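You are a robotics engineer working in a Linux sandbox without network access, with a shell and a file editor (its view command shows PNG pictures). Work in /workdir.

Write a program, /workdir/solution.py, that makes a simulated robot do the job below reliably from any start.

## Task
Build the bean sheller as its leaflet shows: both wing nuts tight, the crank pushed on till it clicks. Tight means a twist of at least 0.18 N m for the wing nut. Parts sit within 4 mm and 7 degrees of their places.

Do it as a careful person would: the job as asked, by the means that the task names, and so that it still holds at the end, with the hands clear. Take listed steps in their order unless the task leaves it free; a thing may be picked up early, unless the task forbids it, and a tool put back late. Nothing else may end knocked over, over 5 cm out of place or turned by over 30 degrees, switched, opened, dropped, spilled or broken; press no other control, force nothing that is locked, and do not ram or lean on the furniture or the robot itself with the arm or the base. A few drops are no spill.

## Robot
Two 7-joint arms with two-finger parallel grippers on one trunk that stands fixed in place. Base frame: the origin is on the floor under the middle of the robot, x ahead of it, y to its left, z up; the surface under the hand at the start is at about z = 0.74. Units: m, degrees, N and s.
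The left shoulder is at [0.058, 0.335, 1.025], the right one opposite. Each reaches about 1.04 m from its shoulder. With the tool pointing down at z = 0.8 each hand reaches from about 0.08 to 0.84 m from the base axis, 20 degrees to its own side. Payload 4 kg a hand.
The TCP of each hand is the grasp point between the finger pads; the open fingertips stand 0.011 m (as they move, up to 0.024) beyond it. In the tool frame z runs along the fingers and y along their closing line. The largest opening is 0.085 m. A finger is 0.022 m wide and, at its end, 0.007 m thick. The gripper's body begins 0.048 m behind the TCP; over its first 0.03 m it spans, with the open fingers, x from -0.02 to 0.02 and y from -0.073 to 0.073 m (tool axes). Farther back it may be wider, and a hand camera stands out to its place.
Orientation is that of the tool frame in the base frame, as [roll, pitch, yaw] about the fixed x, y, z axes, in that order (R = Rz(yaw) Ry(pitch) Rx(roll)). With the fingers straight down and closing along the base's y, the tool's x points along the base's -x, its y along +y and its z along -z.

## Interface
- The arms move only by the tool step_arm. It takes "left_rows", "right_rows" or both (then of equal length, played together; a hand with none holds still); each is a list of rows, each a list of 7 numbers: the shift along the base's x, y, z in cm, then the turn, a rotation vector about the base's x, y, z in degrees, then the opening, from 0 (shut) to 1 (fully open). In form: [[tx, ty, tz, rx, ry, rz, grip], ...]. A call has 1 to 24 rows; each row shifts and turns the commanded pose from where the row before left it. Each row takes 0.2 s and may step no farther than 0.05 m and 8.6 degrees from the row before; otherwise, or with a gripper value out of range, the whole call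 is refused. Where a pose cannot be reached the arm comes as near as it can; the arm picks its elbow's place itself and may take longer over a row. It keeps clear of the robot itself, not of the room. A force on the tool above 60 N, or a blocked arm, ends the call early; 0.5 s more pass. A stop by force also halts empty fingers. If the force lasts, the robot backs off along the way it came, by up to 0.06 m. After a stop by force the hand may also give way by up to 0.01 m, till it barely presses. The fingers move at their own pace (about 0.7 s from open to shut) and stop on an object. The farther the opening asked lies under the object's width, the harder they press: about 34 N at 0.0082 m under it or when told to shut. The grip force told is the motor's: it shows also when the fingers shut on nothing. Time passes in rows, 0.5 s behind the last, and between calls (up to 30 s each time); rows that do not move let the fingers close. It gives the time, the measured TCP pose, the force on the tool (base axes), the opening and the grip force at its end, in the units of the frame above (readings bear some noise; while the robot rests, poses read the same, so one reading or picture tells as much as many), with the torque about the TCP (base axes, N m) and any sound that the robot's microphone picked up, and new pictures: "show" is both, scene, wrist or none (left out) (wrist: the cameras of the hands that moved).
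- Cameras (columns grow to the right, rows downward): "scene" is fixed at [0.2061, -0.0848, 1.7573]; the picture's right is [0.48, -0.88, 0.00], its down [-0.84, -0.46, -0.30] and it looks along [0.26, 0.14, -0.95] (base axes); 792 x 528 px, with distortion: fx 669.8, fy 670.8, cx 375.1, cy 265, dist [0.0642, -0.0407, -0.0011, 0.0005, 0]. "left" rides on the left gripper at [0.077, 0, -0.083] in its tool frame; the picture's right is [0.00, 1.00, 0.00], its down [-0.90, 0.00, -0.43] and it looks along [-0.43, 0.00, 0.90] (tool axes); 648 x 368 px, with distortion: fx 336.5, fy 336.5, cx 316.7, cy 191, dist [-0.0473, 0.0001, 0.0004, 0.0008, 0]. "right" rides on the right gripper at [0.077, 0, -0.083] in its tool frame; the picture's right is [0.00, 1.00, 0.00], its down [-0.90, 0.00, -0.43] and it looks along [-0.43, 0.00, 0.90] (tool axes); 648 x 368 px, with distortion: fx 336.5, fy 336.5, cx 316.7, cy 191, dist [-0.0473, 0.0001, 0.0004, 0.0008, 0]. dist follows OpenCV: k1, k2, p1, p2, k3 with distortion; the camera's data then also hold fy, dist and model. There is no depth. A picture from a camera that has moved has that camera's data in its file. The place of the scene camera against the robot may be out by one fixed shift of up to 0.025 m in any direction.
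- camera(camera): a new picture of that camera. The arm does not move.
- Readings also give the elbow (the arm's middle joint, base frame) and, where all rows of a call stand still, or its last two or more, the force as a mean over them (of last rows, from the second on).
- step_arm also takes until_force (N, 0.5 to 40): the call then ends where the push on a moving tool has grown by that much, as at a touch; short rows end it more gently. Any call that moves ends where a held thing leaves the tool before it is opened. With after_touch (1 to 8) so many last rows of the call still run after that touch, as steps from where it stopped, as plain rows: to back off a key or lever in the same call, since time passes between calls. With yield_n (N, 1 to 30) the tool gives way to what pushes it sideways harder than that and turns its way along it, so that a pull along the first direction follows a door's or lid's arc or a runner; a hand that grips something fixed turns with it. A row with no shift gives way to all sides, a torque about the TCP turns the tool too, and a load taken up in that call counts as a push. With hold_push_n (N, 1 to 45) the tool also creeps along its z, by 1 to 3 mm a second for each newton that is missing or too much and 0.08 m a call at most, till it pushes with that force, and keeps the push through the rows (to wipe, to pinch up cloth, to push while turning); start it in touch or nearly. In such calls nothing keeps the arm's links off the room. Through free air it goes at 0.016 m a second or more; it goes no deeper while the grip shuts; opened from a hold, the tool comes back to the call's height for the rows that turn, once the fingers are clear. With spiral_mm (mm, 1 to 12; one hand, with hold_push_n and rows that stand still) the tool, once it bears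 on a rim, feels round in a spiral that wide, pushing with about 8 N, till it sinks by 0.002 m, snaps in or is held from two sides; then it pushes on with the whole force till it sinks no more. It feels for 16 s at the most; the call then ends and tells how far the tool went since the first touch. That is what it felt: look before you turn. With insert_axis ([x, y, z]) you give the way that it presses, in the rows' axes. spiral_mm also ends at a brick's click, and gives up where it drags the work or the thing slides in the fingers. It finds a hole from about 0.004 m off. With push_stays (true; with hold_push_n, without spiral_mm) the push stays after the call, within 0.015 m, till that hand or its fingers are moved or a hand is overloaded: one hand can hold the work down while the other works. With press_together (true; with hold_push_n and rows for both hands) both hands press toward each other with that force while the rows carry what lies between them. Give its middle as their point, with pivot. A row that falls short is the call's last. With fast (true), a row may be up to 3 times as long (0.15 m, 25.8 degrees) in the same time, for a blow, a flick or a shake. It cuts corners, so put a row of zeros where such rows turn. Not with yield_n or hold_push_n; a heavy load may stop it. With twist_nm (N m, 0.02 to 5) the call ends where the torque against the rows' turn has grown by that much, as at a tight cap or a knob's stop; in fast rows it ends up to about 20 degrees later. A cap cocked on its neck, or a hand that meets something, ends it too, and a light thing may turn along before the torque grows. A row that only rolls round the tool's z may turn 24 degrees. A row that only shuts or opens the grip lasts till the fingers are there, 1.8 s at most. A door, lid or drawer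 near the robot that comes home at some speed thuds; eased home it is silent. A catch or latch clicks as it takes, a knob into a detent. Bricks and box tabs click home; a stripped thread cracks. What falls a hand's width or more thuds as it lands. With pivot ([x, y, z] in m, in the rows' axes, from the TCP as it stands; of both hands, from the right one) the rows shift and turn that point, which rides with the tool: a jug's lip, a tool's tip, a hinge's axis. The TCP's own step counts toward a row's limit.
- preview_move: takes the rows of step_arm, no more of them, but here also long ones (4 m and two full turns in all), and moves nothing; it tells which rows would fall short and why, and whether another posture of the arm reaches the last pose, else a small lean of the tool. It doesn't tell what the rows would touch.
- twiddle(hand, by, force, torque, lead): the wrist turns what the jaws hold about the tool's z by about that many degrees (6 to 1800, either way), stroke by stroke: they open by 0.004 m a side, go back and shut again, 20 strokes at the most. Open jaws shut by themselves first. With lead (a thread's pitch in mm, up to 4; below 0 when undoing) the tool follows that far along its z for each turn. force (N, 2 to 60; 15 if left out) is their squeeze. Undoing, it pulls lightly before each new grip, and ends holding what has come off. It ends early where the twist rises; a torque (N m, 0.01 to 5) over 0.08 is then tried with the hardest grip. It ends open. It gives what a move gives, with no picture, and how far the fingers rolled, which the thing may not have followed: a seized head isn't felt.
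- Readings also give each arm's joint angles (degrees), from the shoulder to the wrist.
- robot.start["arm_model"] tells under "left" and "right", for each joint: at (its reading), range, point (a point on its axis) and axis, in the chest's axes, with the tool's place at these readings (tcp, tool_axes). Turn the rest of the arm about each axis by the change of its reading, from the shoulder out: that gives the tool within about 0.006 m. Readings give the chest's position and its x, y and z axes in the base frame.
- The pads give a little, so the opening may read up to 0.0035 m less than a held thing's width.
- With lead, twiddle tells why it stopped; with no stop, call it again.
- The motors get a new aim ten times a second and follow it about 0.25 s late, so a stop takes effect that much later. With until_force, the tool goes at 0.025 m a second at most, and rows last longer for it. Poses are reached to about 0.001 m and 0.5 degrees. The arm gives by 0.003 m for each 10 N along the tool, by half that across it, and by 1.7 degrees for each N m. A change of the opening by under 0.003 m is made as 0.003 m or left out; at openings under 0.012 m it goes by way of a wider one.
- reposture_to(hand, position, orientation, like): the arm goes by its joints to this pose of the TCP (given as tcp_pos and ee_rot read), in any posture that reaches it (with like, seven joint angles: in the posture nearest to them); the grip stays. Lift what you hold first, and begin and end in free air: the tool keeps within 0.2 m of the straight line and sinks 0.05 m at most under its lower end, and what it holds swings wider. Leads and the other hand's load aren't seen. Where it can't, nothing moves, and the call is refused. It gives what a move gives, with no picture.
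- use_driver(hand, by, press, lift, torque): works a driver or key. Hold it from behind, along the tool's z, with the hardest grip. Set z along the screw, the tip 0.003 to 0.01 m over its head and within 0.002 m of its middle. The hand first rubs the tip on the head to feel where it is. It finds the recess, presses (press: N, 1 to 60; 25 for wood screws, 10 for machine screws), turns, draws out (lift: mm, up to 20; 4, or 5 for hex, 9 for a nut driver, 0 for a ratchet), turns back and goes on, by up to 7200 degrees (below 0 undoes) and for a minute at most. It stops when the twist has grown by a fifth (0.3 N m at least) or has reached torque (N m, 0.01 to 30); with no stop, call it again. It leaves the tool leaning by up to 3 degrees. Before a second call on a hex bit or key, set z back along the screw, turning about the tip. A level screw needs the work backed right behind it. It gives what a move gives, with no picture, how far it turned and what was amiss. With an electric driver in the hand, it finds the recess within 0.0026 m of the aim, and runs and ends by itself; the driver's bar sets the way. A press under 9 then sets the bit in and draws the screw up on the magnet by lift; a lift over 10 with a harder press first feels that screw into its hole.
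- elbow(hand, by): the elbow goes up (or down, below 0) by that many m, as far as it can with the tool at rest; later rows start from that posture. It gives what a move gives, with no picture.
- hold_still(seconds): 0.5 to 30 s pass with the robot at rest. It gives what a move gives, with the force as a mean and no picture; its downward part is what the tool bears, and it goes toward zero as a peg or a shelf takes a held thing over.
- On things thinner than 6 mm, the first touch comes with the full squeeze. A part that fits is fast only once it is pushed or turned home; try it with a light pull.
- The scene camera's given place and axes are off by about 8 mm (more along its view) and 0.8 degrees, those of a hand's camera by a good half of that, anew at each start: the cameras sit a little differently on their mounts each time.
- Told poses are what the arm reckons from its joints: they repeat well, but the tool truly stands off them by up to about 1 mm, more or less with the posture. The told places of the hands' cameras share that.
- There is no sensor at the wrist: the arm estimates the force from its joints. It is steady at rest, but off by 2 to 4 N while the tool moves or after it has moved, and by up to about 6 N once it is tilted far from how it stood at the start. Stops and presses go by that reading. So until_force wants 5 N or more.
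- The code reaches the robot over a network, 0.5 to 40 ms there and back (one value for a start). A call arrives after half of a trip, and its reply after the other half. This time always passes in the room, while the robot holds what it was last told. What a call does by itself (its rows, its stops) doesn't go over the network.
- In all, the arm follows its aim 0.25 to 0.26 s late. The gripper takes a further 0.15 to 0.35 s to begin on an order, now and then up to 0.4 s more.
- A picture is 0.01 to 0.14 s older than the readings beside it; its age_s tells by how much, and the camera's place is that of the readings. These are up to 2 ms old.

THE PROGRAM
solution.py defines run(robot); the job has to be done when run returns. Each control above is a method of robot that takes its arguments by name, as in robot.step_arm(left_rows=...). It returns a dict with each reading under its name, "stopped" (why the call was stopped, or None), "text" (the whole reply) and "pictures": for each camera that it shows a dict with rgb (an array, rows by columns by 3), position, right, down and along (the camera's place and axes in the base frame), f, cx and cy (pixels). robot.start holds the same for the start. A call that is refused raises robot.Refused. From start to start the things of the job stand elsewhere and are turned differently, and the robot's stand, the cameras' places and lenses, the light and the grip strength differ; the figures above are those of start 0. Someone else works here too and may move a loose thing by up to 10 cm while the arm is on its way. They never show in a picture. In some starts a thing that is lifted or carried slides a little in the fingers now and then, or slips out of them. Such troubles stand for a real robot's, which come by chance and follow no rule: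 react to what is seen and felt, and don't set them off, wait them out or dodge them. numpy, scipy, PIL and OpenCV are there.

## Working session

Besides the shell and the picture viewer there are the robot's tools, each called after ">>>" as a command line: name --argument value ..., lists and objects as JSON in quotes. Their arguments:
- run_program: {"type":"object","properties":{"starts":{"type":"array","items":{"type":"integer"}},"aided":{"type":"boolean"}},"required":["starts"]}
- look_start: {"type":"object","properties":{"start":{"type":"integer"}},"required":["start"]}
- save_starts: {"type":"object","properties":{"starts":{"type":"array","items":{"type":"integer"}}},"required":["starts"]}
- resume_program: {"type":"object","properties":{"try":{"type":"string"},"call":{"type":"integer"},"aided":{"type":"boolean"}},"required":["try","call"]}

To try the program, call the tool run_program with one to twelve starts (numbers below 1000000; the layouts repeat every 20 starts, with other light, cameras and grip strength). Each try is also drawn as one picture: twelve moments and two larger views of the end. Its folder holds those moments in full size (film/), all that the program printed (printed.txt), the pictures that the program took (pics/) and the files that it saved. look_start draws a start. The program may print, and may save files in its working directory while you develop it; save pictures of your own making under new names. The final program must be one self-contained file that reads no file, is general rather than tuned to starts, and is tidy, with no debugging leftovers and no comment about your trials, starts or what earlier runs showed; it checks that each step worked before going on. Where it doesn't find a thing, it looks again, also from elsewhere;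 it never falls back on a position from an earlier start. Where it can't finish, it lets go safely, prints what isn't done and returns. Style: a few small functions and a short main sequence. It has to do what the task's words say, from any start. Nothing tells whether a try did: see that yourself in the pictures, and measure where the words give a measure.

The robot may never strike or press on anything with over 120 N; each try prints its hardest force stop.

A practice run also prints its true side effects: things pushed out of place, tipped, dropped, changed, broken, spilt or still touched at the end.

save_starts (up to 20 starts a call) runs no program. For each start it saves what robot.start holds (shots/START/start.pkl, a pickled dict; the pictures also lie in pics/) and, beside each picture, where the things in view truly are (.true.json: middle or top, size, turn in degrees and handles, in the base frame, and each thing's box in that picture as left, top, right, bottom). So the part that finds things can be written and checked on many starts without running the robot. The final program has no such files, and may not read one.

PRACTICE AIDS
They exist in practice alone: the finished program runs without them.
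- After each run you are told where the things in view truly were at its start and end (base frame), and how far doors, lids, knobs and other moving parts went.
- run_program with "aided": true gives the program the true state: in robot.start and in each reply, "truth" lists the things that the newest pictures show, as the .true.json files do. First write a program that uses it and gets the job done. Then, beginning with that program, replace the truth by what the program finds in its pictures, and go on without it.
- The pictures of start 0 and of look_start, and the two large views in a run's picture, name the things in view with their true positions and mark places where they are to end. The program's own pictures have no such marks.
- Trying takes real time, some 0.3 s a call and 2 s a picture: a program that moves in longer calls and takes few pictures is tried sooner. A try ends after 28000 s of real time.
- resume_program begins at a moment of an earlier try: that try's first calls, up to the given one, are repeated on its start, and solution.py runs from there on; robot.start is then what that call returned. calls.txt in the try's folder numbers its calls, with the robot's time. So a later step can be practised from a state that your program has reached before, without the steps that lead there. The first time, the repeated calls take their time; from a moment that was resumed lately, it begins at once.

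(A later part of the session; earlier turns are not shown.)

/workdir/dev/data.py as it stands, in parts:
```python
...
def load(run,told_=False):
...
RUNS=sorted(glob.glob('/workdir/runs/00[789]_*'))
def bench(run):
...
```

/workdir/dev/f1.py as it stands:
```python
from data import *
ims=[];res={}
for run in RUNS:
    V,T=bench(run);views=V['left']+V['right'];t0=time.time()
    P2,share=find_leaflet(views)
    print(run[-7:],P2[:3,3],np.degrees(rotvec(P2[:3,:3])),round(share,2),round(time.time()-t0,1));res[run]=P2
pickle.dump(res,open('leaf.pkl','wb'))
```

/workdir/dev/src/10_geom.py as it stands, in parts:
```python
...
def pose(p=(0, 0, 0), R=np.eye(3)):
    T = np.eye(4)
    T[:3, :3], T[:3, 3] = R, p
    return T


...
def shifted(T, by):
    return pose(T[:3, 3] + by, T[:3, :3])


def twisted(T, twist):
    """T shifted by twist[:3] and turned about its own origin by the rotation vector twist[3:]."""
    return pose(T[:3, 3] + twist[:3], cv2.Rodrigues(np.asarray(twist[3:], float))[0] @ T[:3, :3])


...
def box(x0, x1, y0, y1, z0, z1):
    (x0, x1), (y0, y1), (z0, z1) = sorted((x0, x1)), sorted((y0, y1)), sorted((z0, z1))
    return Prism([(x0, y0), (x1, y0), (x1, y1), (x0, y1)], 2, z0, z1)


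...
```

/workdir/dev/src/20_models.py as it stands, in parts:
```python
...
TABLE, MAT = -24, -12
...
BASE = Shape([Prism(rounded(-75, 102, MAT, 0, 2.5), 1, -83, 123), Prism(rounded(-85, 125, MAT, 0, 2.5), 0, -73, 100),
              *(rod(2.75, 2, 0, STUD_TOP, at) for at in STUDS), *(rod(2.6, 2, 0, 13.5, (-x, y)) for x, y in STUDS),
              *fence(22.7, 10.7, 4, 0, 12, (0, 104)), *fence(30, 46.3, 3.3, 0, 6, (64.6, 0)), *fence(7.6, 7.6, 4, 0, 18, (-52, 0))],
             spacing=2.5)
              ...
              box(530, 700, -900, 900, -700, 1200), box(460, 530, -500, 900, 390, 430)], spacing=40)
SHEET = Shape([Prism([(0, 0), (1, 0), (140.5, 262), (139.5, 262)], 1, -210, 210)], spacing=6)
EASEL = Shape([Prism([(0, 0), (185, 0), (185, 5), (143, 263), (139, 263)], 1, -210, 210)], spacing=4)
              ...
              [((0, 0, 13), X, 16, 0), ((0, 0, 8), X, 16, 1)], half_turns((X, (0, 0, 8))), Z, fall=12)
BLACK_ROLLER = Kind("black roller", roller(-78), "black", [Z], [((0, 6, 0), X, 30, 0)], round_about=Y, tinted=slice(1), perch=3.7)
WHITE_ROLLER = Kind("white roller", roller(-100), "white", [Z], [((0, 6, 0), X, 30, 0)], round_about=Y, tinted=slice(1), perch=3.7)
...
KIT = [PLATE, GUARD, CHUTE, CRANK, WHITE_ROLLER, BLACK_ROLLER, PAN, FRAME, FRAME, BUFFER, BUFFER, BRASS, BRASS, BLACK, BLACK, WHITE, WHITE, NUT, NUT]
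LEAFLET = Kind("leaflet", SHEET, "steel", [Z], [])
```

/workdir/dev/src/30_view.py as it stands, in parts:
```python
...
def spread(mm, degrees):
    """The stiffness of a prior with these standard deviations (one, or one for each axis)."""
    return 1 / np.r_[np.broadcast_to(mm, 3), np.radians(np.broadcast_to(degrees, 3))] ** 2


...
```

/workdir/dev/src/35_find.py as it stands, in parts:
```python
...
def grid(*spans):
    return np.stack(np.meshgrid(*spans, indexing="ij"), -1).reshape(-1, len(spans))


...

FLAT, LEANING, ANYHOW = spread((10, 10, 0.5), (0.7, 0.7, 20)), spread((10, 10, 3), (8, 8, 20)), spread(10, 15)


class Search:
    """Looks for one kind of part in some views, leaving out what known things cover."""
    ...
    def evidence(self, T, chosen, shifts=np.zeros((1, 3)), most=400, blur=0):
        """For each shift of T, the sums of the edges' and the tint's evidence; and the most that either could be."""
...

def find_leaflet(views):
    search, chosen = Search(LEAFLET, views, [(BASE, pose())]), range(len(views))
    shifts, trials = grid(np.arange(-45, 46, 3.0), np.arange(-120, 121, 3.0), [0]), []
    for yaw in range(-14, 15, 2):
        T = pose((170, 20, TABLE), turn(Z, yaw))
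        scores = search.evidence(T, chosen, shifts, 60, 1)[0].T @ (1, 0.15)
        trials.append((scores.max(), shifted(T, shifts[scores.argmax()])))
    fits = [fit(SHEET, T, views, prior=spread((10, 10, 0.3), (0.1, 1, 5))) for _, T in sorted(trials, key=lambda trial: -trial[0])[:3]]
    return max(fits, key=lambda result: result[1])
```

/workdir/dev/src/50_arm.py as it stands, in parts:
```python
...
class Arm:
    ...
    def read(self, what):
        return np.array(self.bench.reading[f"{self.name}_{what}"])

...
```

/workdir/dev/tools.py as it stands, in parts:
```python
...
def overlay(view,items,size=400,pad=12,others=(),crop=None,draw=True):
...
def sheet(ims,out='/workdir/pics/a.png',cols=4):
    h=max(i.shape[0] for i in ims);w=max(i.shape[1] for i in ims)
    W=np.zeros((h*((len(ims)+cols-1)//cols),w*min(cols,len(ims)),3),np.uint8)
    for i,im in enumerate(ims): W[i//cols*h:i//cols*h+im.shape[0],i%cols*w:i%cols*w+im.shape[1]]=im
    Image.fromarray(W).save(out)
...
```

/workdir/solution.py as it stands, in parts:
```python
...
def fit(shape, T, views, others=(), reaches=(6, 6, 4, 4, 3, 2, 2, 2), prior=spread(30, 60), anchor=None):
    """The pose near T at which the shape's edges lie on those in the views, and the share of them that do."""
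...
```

View /workdir/pics/a.png

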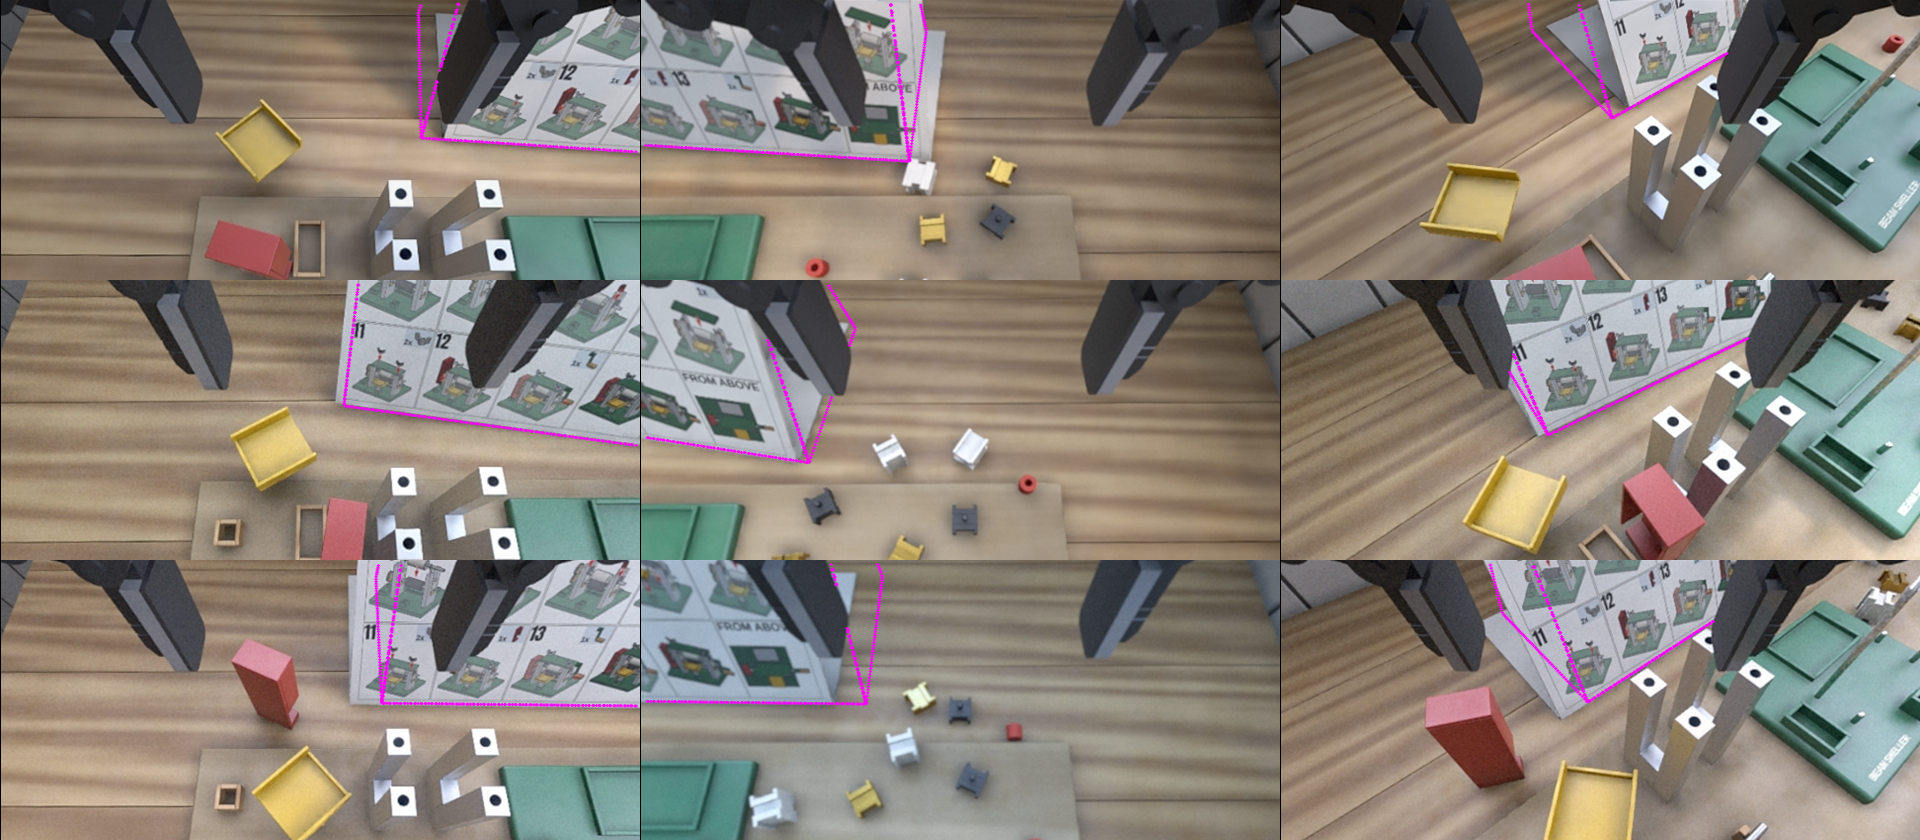

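```bash
cd /workdir/dev; python - <<'E'
s=open('src/20_models.py').read()
s=s.replace("(139.5, 262)], 1, -210, 210)], spacing=6)","(139.5, 262)], 1, -210, 210), box(1, 185, -210, 210, 0, 1)], spacing=6)")
open('src/20_models.py','w').write(s)
s=open('src/35_find.py').read()
i=s.index("def find_leaflet")
s=s[:i]+'''def find_leaflet(views):
    search, T = Search(LEAFLET, views, [(BASE, pose())]), pose((170, 20, TABLE))
    for step, most in ((4, 100), (1, 600)):
        shifts = grid(np.arange(-5, 6), np.arange(-15, 16), [0]) * 2.5 * step
        trials = [twisted(T, np.r_[0, 0, 0, 0, 0, np.radians(k * step)]) for k in range(-3, 4)]
        scores = np.array([search.evidence(trial, range(len(views)), shifts, most, step)[0].T @ (1, 0.5) for trial in trials])
        best = np.unravel_index(scores.argmax(), scores.shape)
        T = shifted(trials[best[0]], shifts[best[1]])
    return fit(SHEET, T, views, prior=spread((10, 10, 0.3), (0.1, 1, 5)))
'''
s=s.replace("spread(10, 15)\n","spread(10, 15)\n")
open('src/35_find.py','w').write(s)
s=open('src/20_models.py').read()
s=s.replace("perch=3.7","perch=4")
open('src/20_models.py','w').write(s)
E
export OMP_NUM_THREADS=1 OPENBLAS_NUM_THREADS=1; python f1.py
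cat > f5.py <<'E'
from data import *
leaf=pickle.load(open('leaf.pkl','rb'));KN={k.name:k for k in KIT};ims=[]
for i,name in ((3,'white roller'),(3,'black roller'),(1,'wing nut'),(4,'wing nut'),(1,'crank'),(4,'feed chute'),(3,'gear guard'),(1,'pod pan')):
    run=RUNS[i];V,T=bench(run);views=V['left']+V['right']
    F=[f for f in pickle.load(open(f'found_{run[-7:]}.pkl','rb')) if f[0]==name][-1]
    print(name,F[1][:3,3],F[1][2,:3])
    for k in F[6][:3]: ims.append(overlay(views[k],[(KN[name].shape,F[1])],size=320,pad=6))
sheet(ims,cols=6)
E
python f5.py
```

```text
_start6 [151.6   30.36 -23.99] [ 0.04 -1.04 -2.88] 0.2 1.3
start20 [165.4  -23.99 -23.19] [0.02 0.07 2.73] 0.57 1.0
start21 [175.76  74.33 -23.44] [-0.04 -0.41  1.65] 0.52 1.1
start22 [161.76  18.49 -23.26] [-0.09  0.    4.64] 0.56 1.0
start23 [184.41 -20.57 -23.29] [-0.01  0.57  5.11] 0.55 1.1
start24 [159.73  -1.73 -23.38] [-0.04  0.25  2.39] 0.58 1.1
start25 [182.69 -22.91 -23.47] [ 0.05 -1.41 -3.92] 0.34 1.1
start27 [156.3   35.55 -23.41] [ 0.04  0.01 -3.94] 0.54 1.0
start28 [186.26  83.5  -23.43] [-0.05 -0.23 -9.31] 0.51 1.1
start29 [164.25  15.13 -23.95] [-0.07 -0.33 -1.23] 0.15 1.1
start30 [205.67  42.94 -24.02] [-0.    0.12  8.91] 0.12 1.1
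white roller [-94.15 296.17   4.15] [ 0. -0.  1.]
black roller [-24.26 295.97   4.19] [-0. -0.  1.]
wing nut [-134.78 -407.26   -4.75] [-0.  1.  0.]
wing nut [-120.83 -339.93   -4.74] [0. 1. 0.]
crank [-120.26 -184.95   -2.74] [ 0.01 -0.    1.  ]
feed chute [123.14 398.04 -13.08] [0.02 0.01 1.  ]
gear guard [137.55 311.94  -2.61] [-1.    0.   -0.01]
pod pan [-186.15   -4.62  -12.97] [0.   0.01 1.  ]
```

View /workdir/pics/a.png

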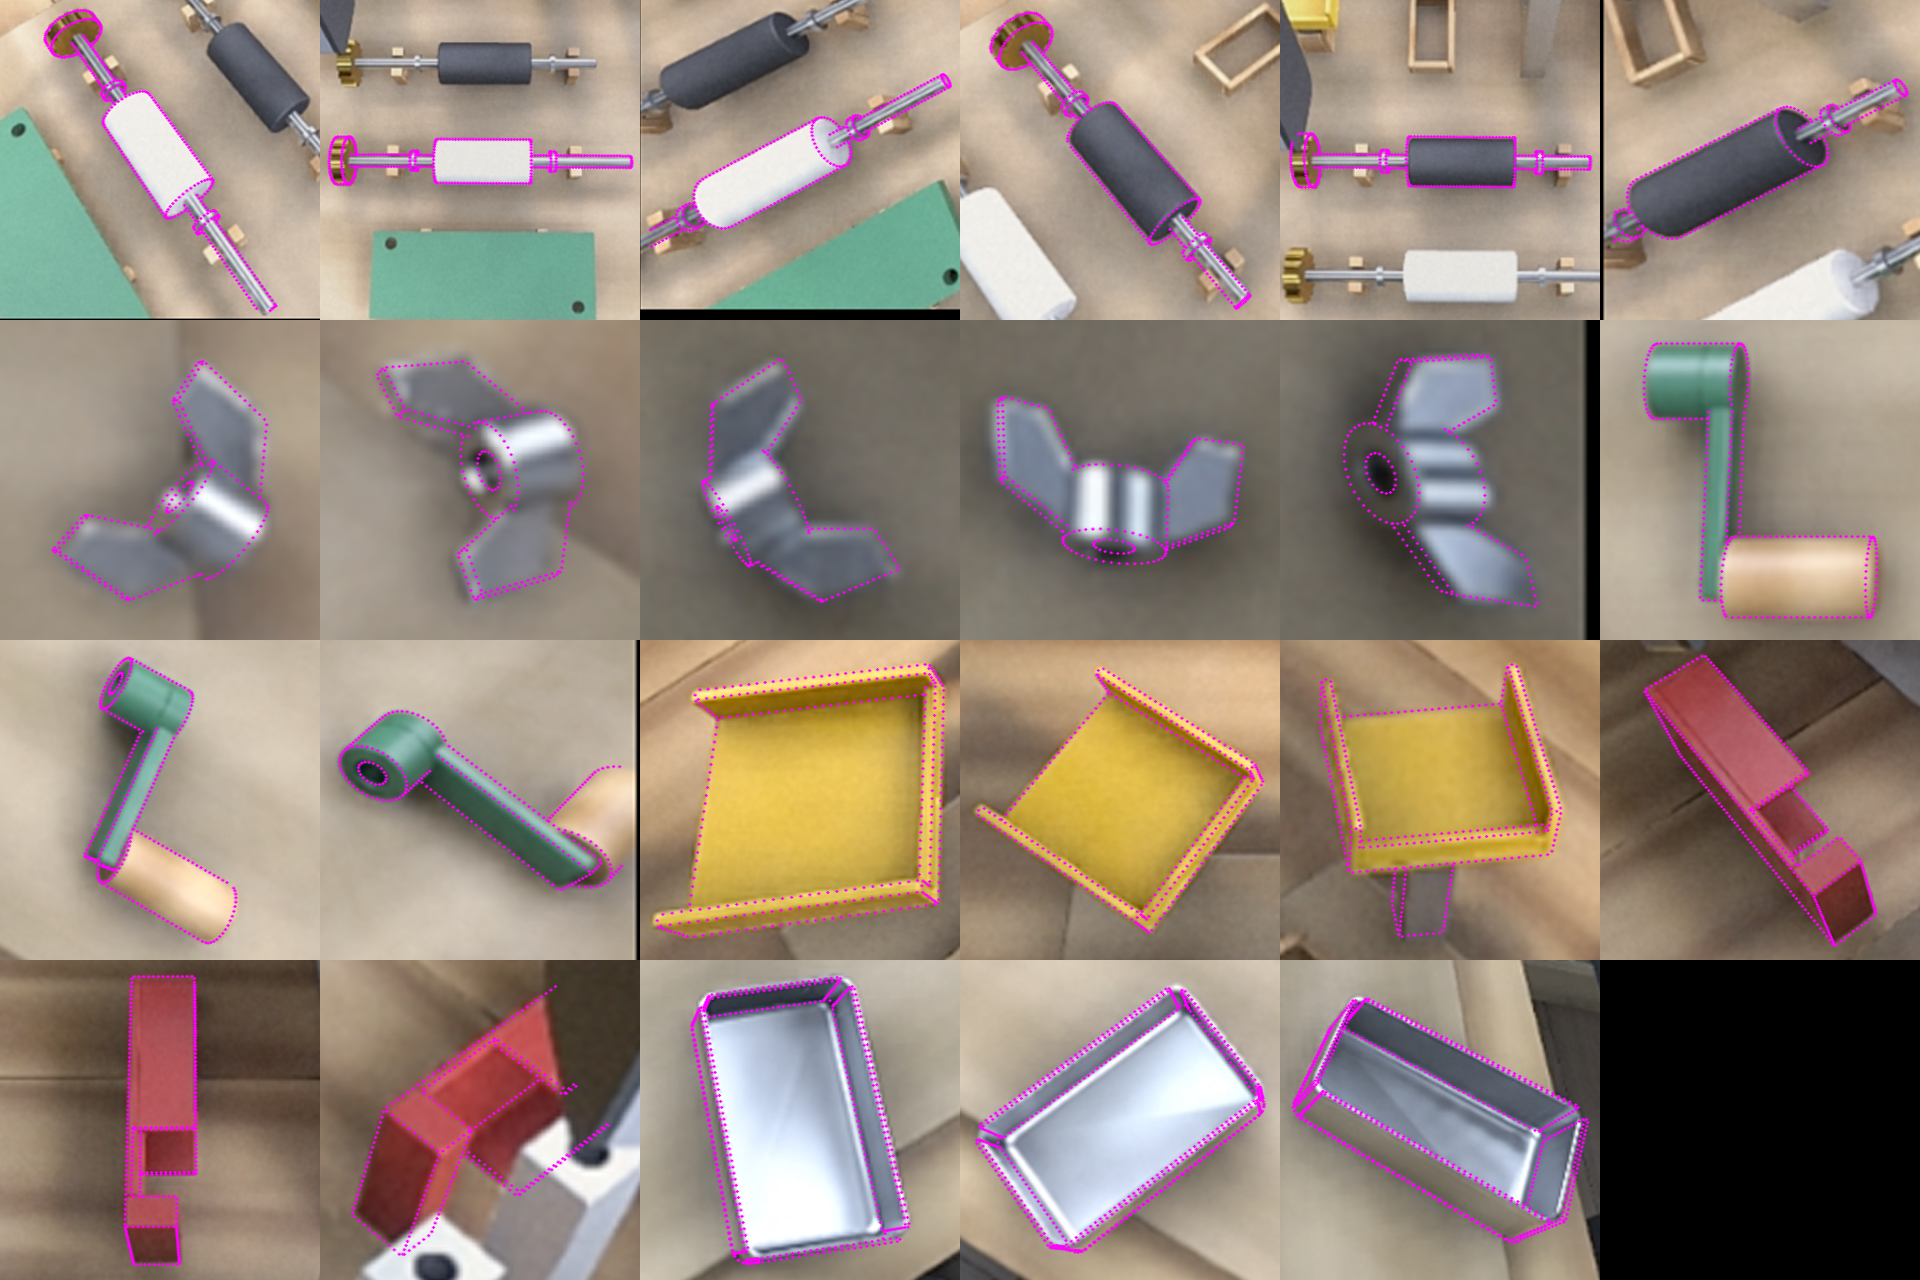

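```bash
cd /workdir; ls; ls dev dev/src runs; cat dev/src/10_geom.py dev/src/20_models.py
```

```text
dev
pics
runs
shots
solution.py
start0
dev:
c1.py
c2.py
c3.py
c4.py
c5.py
c6.py
c7.py
cal.pkl
cal0.pkl
cal1.pkl
cal2.pkl
cam.py
d1.py
d2.py
d3.py
d4.py
data.py
dims.py
e1.py
e2.py
e3.py
e4.py
e5.py
f1.py
f2.py
f3.py
f4.py
f5.py
fd.py
found__start6.pkl
found_start20.pkl
found_start21.pkl
found_start22.pkl
found_start23.pkl
found_start24.pkl
found_start25.pkl
found_start27.pkl
found_start28.pkl
found_start29.pkl
found_start30.pkl
g1.py
g2.py
harness.py
k1.py
leaf.pkl
lib0.py
mont.py
r1.py
rep.py
s1.py
src
tools.py
zoom.py

dev/src:
10_geom.py
20_models.py
30_view.py
35_find.py
40_kin.py
50_arm.py

runs:
003_start0
004_start0
005_start0
006_start0
007_start6
008_start20
008_start21
008_start22
008_start23
008_start24
008_start25
008_start27
008_start28
008_start29
008_start30
"""Builds the bean sheller. Lengths are in mm, angles in degrees, poses are 4 x 4 matrices in the robot's base frame."""
import itertools
from functools import cache, cached_property

import cv2
import numpy as np
from scipy.spatial import ConvexHull
from scipy.spatial.transform import Rotation

X, Y, Z = np.eye(3)


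# ---------------------------------------------------------------- poses and solids

def unit(v):
    return v / np.maximum(np.linalg.norm(v, axis=-1, keepdims=True), 1e-12)


def turn(axis, degrees):
    return cv2.Rodrigues(unit(np.asarray(axis, float)) * np.radians(degrees))[0]


def rotvec(R):
    return Rotation.from_matrix(R).as_rotvec()


def pose(p=(0, 0, 0), R=np.eye(3)):
    T = np.eye(4)
    T[:3, :3], T[:3, 3] = R, p
    return T


def inv(T):
    return pose(-T[:3, :3].T @ T[:3, 3], T[:3, :3].T)


def apply(T, points):
    return np.asarray(points, float) @ T[:3, :3].T + T[:3, 3]


def shifted(T, by):
    return pose(T[:3, 3] + by, T[:3, :3])


def twisted(T, twist):
    """T shifted by twist[:3] and turned about its own origin by the rotation vector twist[3:]."""
    return pose(T[:3, 3] + twist[:3], cv2.Rodrigues(np.asarray(twist[3:], float))[0] @ T[:3, :3])


def offset(A, B):
    """The twist that takes pose A to pose B."""
    return np.r_[B[:3, 3] - A[:3, 3], rotvec(B[:3, :3] @ A[:3, :3].T)]


def apart(A, B):
    twist = offset(A, B)
    return np.linalg.norm(twist[:3]), np.degrees(np.linalg.norm(twist[3:]))


class Prism:
    """A convex outline drawn out along one of the axes 0, 1, 2; the outline uses the two other axes in their order."""

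    def __init__(self, outline, axis, low, high):
        outline = np.array(outline, float)
        self.n = n = len(outline)
        self.corners = np.concatenate([np.insert(outline, axis, level, axis=1) for level in (low, high)])
        along = np.eye(3)[axis]
        sides = unit(np.cross(np.roll(self.corners[:n], -1, 0) - self.corners[:n], along))
        sides *= np.sign(np.sum(sides * (self.corners[:n] - self.corners.mean(0)), 1))[:, None]
        self.normals = np.r_[sides, [-along, along]]
        self.levels = (self.corners @ self.normals.T).max(0)

    def edges(self):
        """Each edge's ends, the normals of its two faces, and whether it only stands for a smooth surface."""
        n, c, m = self.n, self.corners, self.normals
        for i in range(n):
            j = (i + 1) % n
            yield c[i], c[j], m[i], m[n], False
            yield c[n + i], c[n + j], m[i], m[n + 1], False
            yield c[i], c[n + i], m[i - 1 if i else n - 1], m[i], m[i - 1 if i else n - 1] @ m[i] > 0.9


def box(x0, x1, y0, y1, z0, z1):
    (x0, x1), (y0, y1), (z0, z1) = sorted((x0, x1)), sorted((y0, y1)), sorted((z0, z1))
    return Prism([(x0, y0), (x1, y0), (x1, y1), (x0, y1)], 2, z0, z1)


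def circle(radius, centre=(0, 0), n=20):
    angles = np.arange(n) * 2 * np.pi / n
    return np.c_[np.cos(angles), np.sin(angles)] * radius * 1.006 + centre


def rod(radius, axis, low, high, centre=(0, 0)):
    return Prism(circle(radius, centre), axis, min(low, high), max(low, high))


def fence(x, y, wall, z0, z1, at=(0, 0)):
    """Four walls round an opening of half sizes x and y."""
    u, v = at
    return [piece for s in (-1, 1) for piece in (box(u + s * x, u + s * (x + wall), v - y - wall, v + y + wall, z0, z1),
                                                  box(u - x, u + x, v + s * y, v + s * (y + wall), z0, z1))]


def hole(radius, axis, level, facing, centre=(0, 0)):
    """The rim of a bore in a face, as edges that are only drawn."""
    rim = np.insert(circle(radius, centre), axis, level, axis=1)
    return [(a, b, np.eye(3)[axis] * facing, np.eye(3)[axis] * facing, False) for a, b in zip(rim, np.roll(rim, -1, 0))]


class Shape:
    """A union of prisms, with points sampled along its true edges."""

    def __init__(self, pieces, marks=(), spacing=1.5):
        self.pieces, self.marks, self.spacing = pieces, marks, spacing
        self.normals = np.concatenate([p.normals for p in pieces]).astype(np.float32)
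        self.levels = np.concatenate([p.levels for p in pieces]).astype(np.float32)
        self.first = np.cumsum([0] + [len(p.levels) for p in pieces[:-1]])
        self.corners = np.concatenate([p.corners for p in pieces])
        self.starts = np.cumsum([len(p.corners) for p in pieces[:-1]], dtype=int)
        self.low, self.high = self.corners.min(0), self.corners.max(0)
        self.centre = (self.low + self.high) / 2
        self.radius = np.linalg.norm(self.corners - self.centre, axis=1).max()

    def distance(self, points):
        """A lower bound of each point's distance from the surface; below 0 inside."""
        heights = self.normals @ points.T.astype(np.float32) - self.levels[:, None]
        return np.min([h.max(0) for h in np.split(heights, self.first[1:])], axis=0)

    def hides(self, points, eye):
        """Which points this shape hides from the eye."""
        points = points.astype(np.float32)
        slack = (self.levels - np.float32(0.12))[:, None] - self.normals @ points.T
        rate = self.normals @ (eye.astype(np.float32) - points).T
        t = slack / np.where(np.abs(rate) < 1e-6, np.float32(1e-6), rate)
        enter, leave = np.where(rate <= -1e-6, t, 0), np.where(rate <= -1e-6, 1, t)
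        pieces = zip(np.split(enter, self.first[1:]), np.split(leave, self.first[1:]))
        return np.any([a.max(0) < b.min(0) for a, b in pieces], axis=0)

    def _sampled(self, edges):
        rows = []
        for a, b, m1, m2, smooth in edges:
            count = max(1, round(np.linalg.norm(b - a) / self.spacing))
            rows += [np.r_[a + (b - a) * (i + 0.5) / count, unit(b - a), m1, m2, smooth] for i in range(count)]
        return np.array(rows).reshape(-1, 13)

    @cached_property
    def lines(self):
        """Rows of point, tangent, both face normals and a smoothness flag; seams and buried edges are left out."""
        rows = self._sampled(edge for piece in self.pieces for edge in piece.edges())
        u = rows[:, 6:9]
        v = np.cross(rows[:, 3:6], u)
        angles = np.radians(np.arange(22.5, 360, 45))
        inside = sum(self.distance(rows[:, :3] + 0.2 * (u * np.cos(a) + v * np.sin(a))) < 0 for a in angles)
        keep = np.where(rows[:, 12] > 0, inside <= 5, (inside != 4) & (inside < 8))
        return np.r_[rows[keep], self._sampled(self.marks)]

    @cached_property
    def probes(self):
        """Points along all edges, close enough together to notice a collision."""
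        ends = [(a, b) for piece in self.pieces for a, b, *_ in piece.edges()]
        return np.concatenate([np.linspace(a, b, 1 + int(np.linalg.norm(b - a) / (2.5 * self.spacing)), endpoint=False)
                               for a, b in ends] + [self.corners])

    def nearest(self, points, limit):
        """The least distance of the points from the shape, up to the limit."""
        points = points[np.all((points > self.low - limit) & (points < self.high + limit), axis=1)]
        return min(limit, self.distance(points).min()) if len(points) else limit


def clearance(movers, solids, limit):
    """The least gap between two lists of (shape, pose), up to the limit."""
    for (a, Ta), (b, Tb) in itertools.product(movers, solids):
        T = inv(Tb) @ Ta
        centre, extent = apply(T, a.centre), np.abs(T[:3, :3]) @ (a.high - a.centre) + limit
        if limit > 0 and np.all((centre + extent > b.low) & (centre - extent < b.high)):
            limit = a.nearest(apply(inv(T), b.probes), b.nearest(apply(T, a.probes), limit))
    return limit


# ---------------------------------------------------------------- the bench, the hand and the parts
# The bench's frame has its origin on top of the sheller's base, midway between the side frames.

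BOTH = (-1, 1)
TABLE_HEIGHT = 740
TABLE, MAT = -24, -12
MAT_X, MAT_Y = (-214, 123), (-403, 432.5)
STUDS = [(20, 62), (-20, -62)]
STUD_TOP = 141


def rounded(u0, u1, v0, v1, radius):
    corners = [(u1 - radius, v1 - radius), (u0 + radius, v1 - radius), (u0 + radius, v0 + radius), (u1 - radius, v0 + radius)]
    return [(u + radius * np.cos(a), v + radius * np.sin(a))
            for k, (u, v) in enumerate(corners) for a in np.radians(90 * k + np.arange(11.25, 90, 22.5))]


BASE = Shape([Prism(rounded(-75, 102, MAT, 0, 2.5), 1, -83, 123), Prism(rounded(-85, 125, MAT, 0, 2.5), 0, -73, 100),
              *(rod(2.75, 2, 0, STUD_TOP, at) for at in STUDS), *(rod(2.6, 2, 0, 13.5, (-x, y)) for x, y in STUDS),
              *fence(22.7, 10.7, 4, 0, 12, (0, 104)), *fence(30, 46.3, 3.3, 0, 6, (64.6, 0)), *fence(7.6, 7.6, 4, 0, 18, (-52, 0))],
             spacing=2.5)
BOARD = Shape([box(-254, 530, -700, 700, TABLE - 40, TABLE), box(*MAT_X, *MAT_Y, TABLE, MAT)], spacing=4)
STANDS = Shape([*(box(x + s * 4.7, x + s * 10.3, y - 4, y + 4, MAT, 10) for x in (-25, -95) for y in (233, 357) for s in BOTH),
                *(box(-200, -140, y - 4, y + 4, MAT, -4) for y in (255, 335)),
                *fence(22.7, 10.7, 4, MAT, -3, (70, 317)), *fence(7.6, 7.6, 4, MAT, 5, (70, 395))])
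ROOM = Shape([box(-900, 600, -900, -700, -700, 1200), box(-900, 130, -700, -630, 390, 430),
              box(530, 700, -900, 900, -700, 1200), box(460, 530, -500, 900, 390, 430)], spacing=40)
SHEET = Shape([Prism([(0, 0), (1, 0), (140.5, 262), (139.5, 262)], 1, -210, 210), box(1, 185, -210, 210, 0, 1)], spacing=6)
EASEL = Shape([Prism([(0, 0), (185, 0), (185, 5), (143, 263), (139, 263)], 1, -210, 210)], spacing=4)

DOWN = np.diag([-1.0, 1, -1])
WIDEST = 85
CAMERA = pose((77, 0, -83), turn(Y, -25.52) @ np.array([Y, -X, Z]).T)
HAND = Shape([Prism([(-25, -48), (25, -48), (43, -80), (43, -102), (-43, -102), (-43, -80)], 0, -20, 20), rod(39, 2, -215, -98),
              Prism([(87, -81), (98, -105), (75, -116), (63, -92)], 1, -13, 13), box(35, 70, -7, 7, -126, -102),
              box(-56, -31, -17, 17, -121, -82), box(35, 79, -47, 47, -170, -134)], spacing=2.5)


def tip_reach(opening):
    """How far the fingertips stand beyond the TCP."""
    return np.sqrt(57.15 ** 2 - (37.6 - (WIDEST - opening) / 2) ** 2) - 32.3


@cache
def pads(opening):
    tip = tip_reach(opening)
    outline = [(-10.85, tip - 37.2), (10.85, tip - 37.2), (10.85, tip - 3), (7.85, tip), (-7.85, tip), (-10.85, tip - 3)]
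    return Shape([Prism(outline, 1, *sorted((s * opening / 2, s * (opening / 2 + 6.7)))) for s in BOTH], spacing=1)


OPEN_PADS = [Shape([pad], [(*(np.array([10.85, s * 43.95, z]) for z in (-26, 8)), X, X, False)], 1) for pad, s in zip(pads(WIDEST).pieces, BOTH)]


@cache
def fingers(opening):
    tip, y = tip_reach(opening), opening / 2
    links = [(y + 1, tip - 38), (y + 14, tip - 38), (y + 33, tip - 45), (63 + y / 4, -68), (63 + y / 4, -92), (7, -82)]
    return Shape([*pads(opening).pieces, *(box(-7.5, 7.5, s * (y + 7), s * (y + 13.5), tip - 40, tip - 6) for s in BOTH),
                  *(Prism([(s * u, v) for u, v in links], 0, -18, 18) for s in BOTH)], spacing=1.2)


def bearing(height, groove_below, groove_above, *more):
    return Shape([box(-4.5, 4.5, -12, 12, groove_below, height - groove_above), *more,
                  *(box(s * 4.5, s * 10.1, -12, 12, 0, height) for s in BOTH),
                  *(box(s * 10.1, s * 13.9, t * 8.8, t * 12, 0, height) for s in BOTH for t in BOTH)], spacing=1.2)


def roller(shaft_end):
    return Shape([rod(15, 1, -32, 32), rod(4, 1, shaft_end, 102), rod(16.2, 1, 92, 100),
                  *(rod(6.8, 1, s * 45.5, s * 49) for s in BOTH)], spacing=2)


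def bores(radius, height, centres):
    return [edge for at in centres for edge in hole(radius, 2, 0, -1, at) + hole(radius, 2, height, 1, at)]


def half_turns(*axes):
    turns = [pose()]
    for axis, centre in axes:
        turns += [pose(centre) @ pose(R=turn(axis, 180)) @ pose(-np.array(centre)) @ T for T in turns]
    return turns


class Kind:
    """A sort of part.

    tint, tinted: its colour and the pieces that have it.   rests: which way may be up when it lies loose.
    grips: (point, closing axis, width, cost).   flips, round_about: the turns that leave it as it is.
    perch: how high above the mat its stand holds it.   fall: how far above its seat it may be let go.
    """

    def __init__(self, name, shape, tint, rests, grips, flips=(pose(),), round_about=None, tinted=slice(None), perch=0, fall=0):
        self.name, self.shape, self.tint, self.rests, self.grips = name, shape, tint, unit(np.array(rests, float)), grips
        self.flips, self.round_about, self.patch, self.perch, self.fall = flips, round_about, Shape(shape.pieces[tinted]), perch, fall
        rolls = [pose()] if round_about is None else [pose(R=turn(round_about, a)) for a in range(0, 360, 30)]
        self.alike = [flip @ roll for flip in flips for roll in rolls]


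HALF_TURN = half_turns((Z, (0, 0, 0)))
FRAME = Kind("side frame",
             Shape([*(box(s * 11, s * 30, -8, 8, *z) for z in ((117, 118), (0, 117)) for s in BOTH), box(-11, 11, -8, 8, 0, 40)],
                   bores(3.6, 118, [(-20, 0), (20, 0)]), 2), "steel", [Z],
             [((0, 0, 100), X, 60, 0), ((0, 0, 60), X, 60, 2), ((20, 0, 90), Y, 16, 6), ((15, 0, 25), Y, 16, 6)], HALF_TURN, tinted=slice(2))
BRASS = Kind("brass bearing", bearing(16, 0, 4), "yellow", [Z, -Z, X, Y],
             [((0, 0, 10), Y, 24, 0), ((0, 0, 8), X, 28, 6), ((0, 0, 8), Z, 16, 6)], HALF_TURN, fall=36)
WHITE = Kind("white bearing", bearing(31, 4, 4), "white", [Z, X, Y],
             [((0, 0, 20), Y, 24, 0), ((0, 0, 15.5), X, 28, 6), ((0, 0, 15.5), Z, 31, 6)],
             half_turns((Z, (0, 0, 0)), (X, (0, 0, 15.5))), fall=24)
BLACK = Kind("black bearing", bearing(13, 4, 0, rod(2.7, 2, 13, 24)), "black", [Z, X, Y, X - Z, 1.2 * Y - Z],
             [((0, 0, 9), Y, 24, 0), ((0, 0, 7), X, 28, 6)], HALF_TURN, fall=16)
BUFFER = Kind("red buffer", Shape([rod(8.2, 2, 0, 16)], bores(3.5, 16, [(0, 0)]), 1.2), "red", [Z, X],
              [((0, 0, 13), X, 16, 0), ((0, 0, 8), X, 16, 1)], half_turns((X, (0, 0, 8))), Z, fall=12)
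BLACK_ROLLER = Kind("black roller", roller(-78), "black", [Z], [((0, 6, 0), X, 30, 0)], round_about=Y, tinted=slice(1), perch=4)
WHITE_ROLLER = Kind("white roller", roller(-100), "white", [Z], [((0, 6, 0), X, 30, 0)], round_about=Y, tinted=slice(1), perch=4)
PAN = Kind("pod pan", Shape([Prism(rounded(-27, 27, -45, 45, 5), 2, 0, 1), *(box(s * 25.8, s * 27, -41, 41, 1, 26) for s in BOTH),
                             *(box(-23, 23, s * 43.8, s * 45, 1, 26) for s in BOTH)], spacing=2), "steel", [Z],
           [((0, 0, 14), X, 54, 0), ((26.4, 0, 14), X, 1, 1), ((0, 44.4, 14), Y, 1, 3)], HALF_TURN)
CHUTE = Kind("feed chute", Shape([box(-28, 30, -28, 28, 53, 55.5), box(-28, -25.5, -25.5, 25.5, 55.5, 62),
                                  *(box(-28, 30, s * 25.5, s * 28, 55.5, 69) for s in BOTH), box(-7, 7, -7, 7, 0, 53)], spacing=2),
             "yellow", [Z, *(axis * s + 0.4 * Z for axis in (X, Y) for s in BOTH)],
             [((0, 0, 62), Y, 56, 0), ((-12, 0, 62), Y, 56, 1), ((0, 0, 28), X, 14, 6), ((0, 0, 28), Y, 14, 6)], tinted=slice(4))
PLATE = Kind("top plate", Shape([box(-28, 28, -74, 74, 0, 8)], bores(3.75, 8, STUDS), 2), "green", [Z], [((0, 0, 6), X, 56, 0)], HALF_TURN,
             perch=9)
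NUT = Kind("wing nut", Shape([rod(7.2, 2, 0, 10), *(Prism([(s * 6, 0.5), (s * 16.8, 7), (s * 18, 19.5), (s * 11, 19), (s * 6, 9.5)], 1, -1.4, 1.4)
                                                     for s in BOTH)], bores(2.9, 10, [(0, 0)]), 1),
           "steel", [Y, Y - 0.6 * Z, Z], [((0, 0, 14), X, 35, 0)], HALF_TURN)
GUARD = Kind("gear guard", Shape([box(-22, 22, -9.5, 9.5, 0, 12), box(-22, 22, 7.5, 9.5, 12, 111), box(-22, 22, -16.5, 7.5, 109, 111),
                                  *(box(s * 20, s * 22, -16.5, 7.5, 41, 109) for s in BOTH)], spacing=2),
             "red", [Z, X, -X, Y, -Y], [((0, -2, 98), X, 44, 0), *(((s * 14, -3.5, 103), Y, 26, 6) for s in BOTH)])
CRANK = Kind("crank", Shape([rod(9.8, 1, -22, 0), box(-55, 0, -22, -16, -6.5, 6.5), rod(10, 1, -58, -22, (-50, 0))], hole(4.1, 1, 0, 1)),
             "green", [Z, -Z], [((0, -4, 0), X, 20, 0)], tinted=slice(2))
KIT = [PLATE, GUARD, CHUTE, CRANK, WHITE_ROLLER, BLACK_ROLLER, PAN, FRAME, FRAME, BUFFER, BUFFER, BRASS, BRASS, BLACK, BLACK, WHITE, WHITE, NUT, NUT]
LEAFLET = Kind("leaflet", SHEET, "steel", [Z], [])
```

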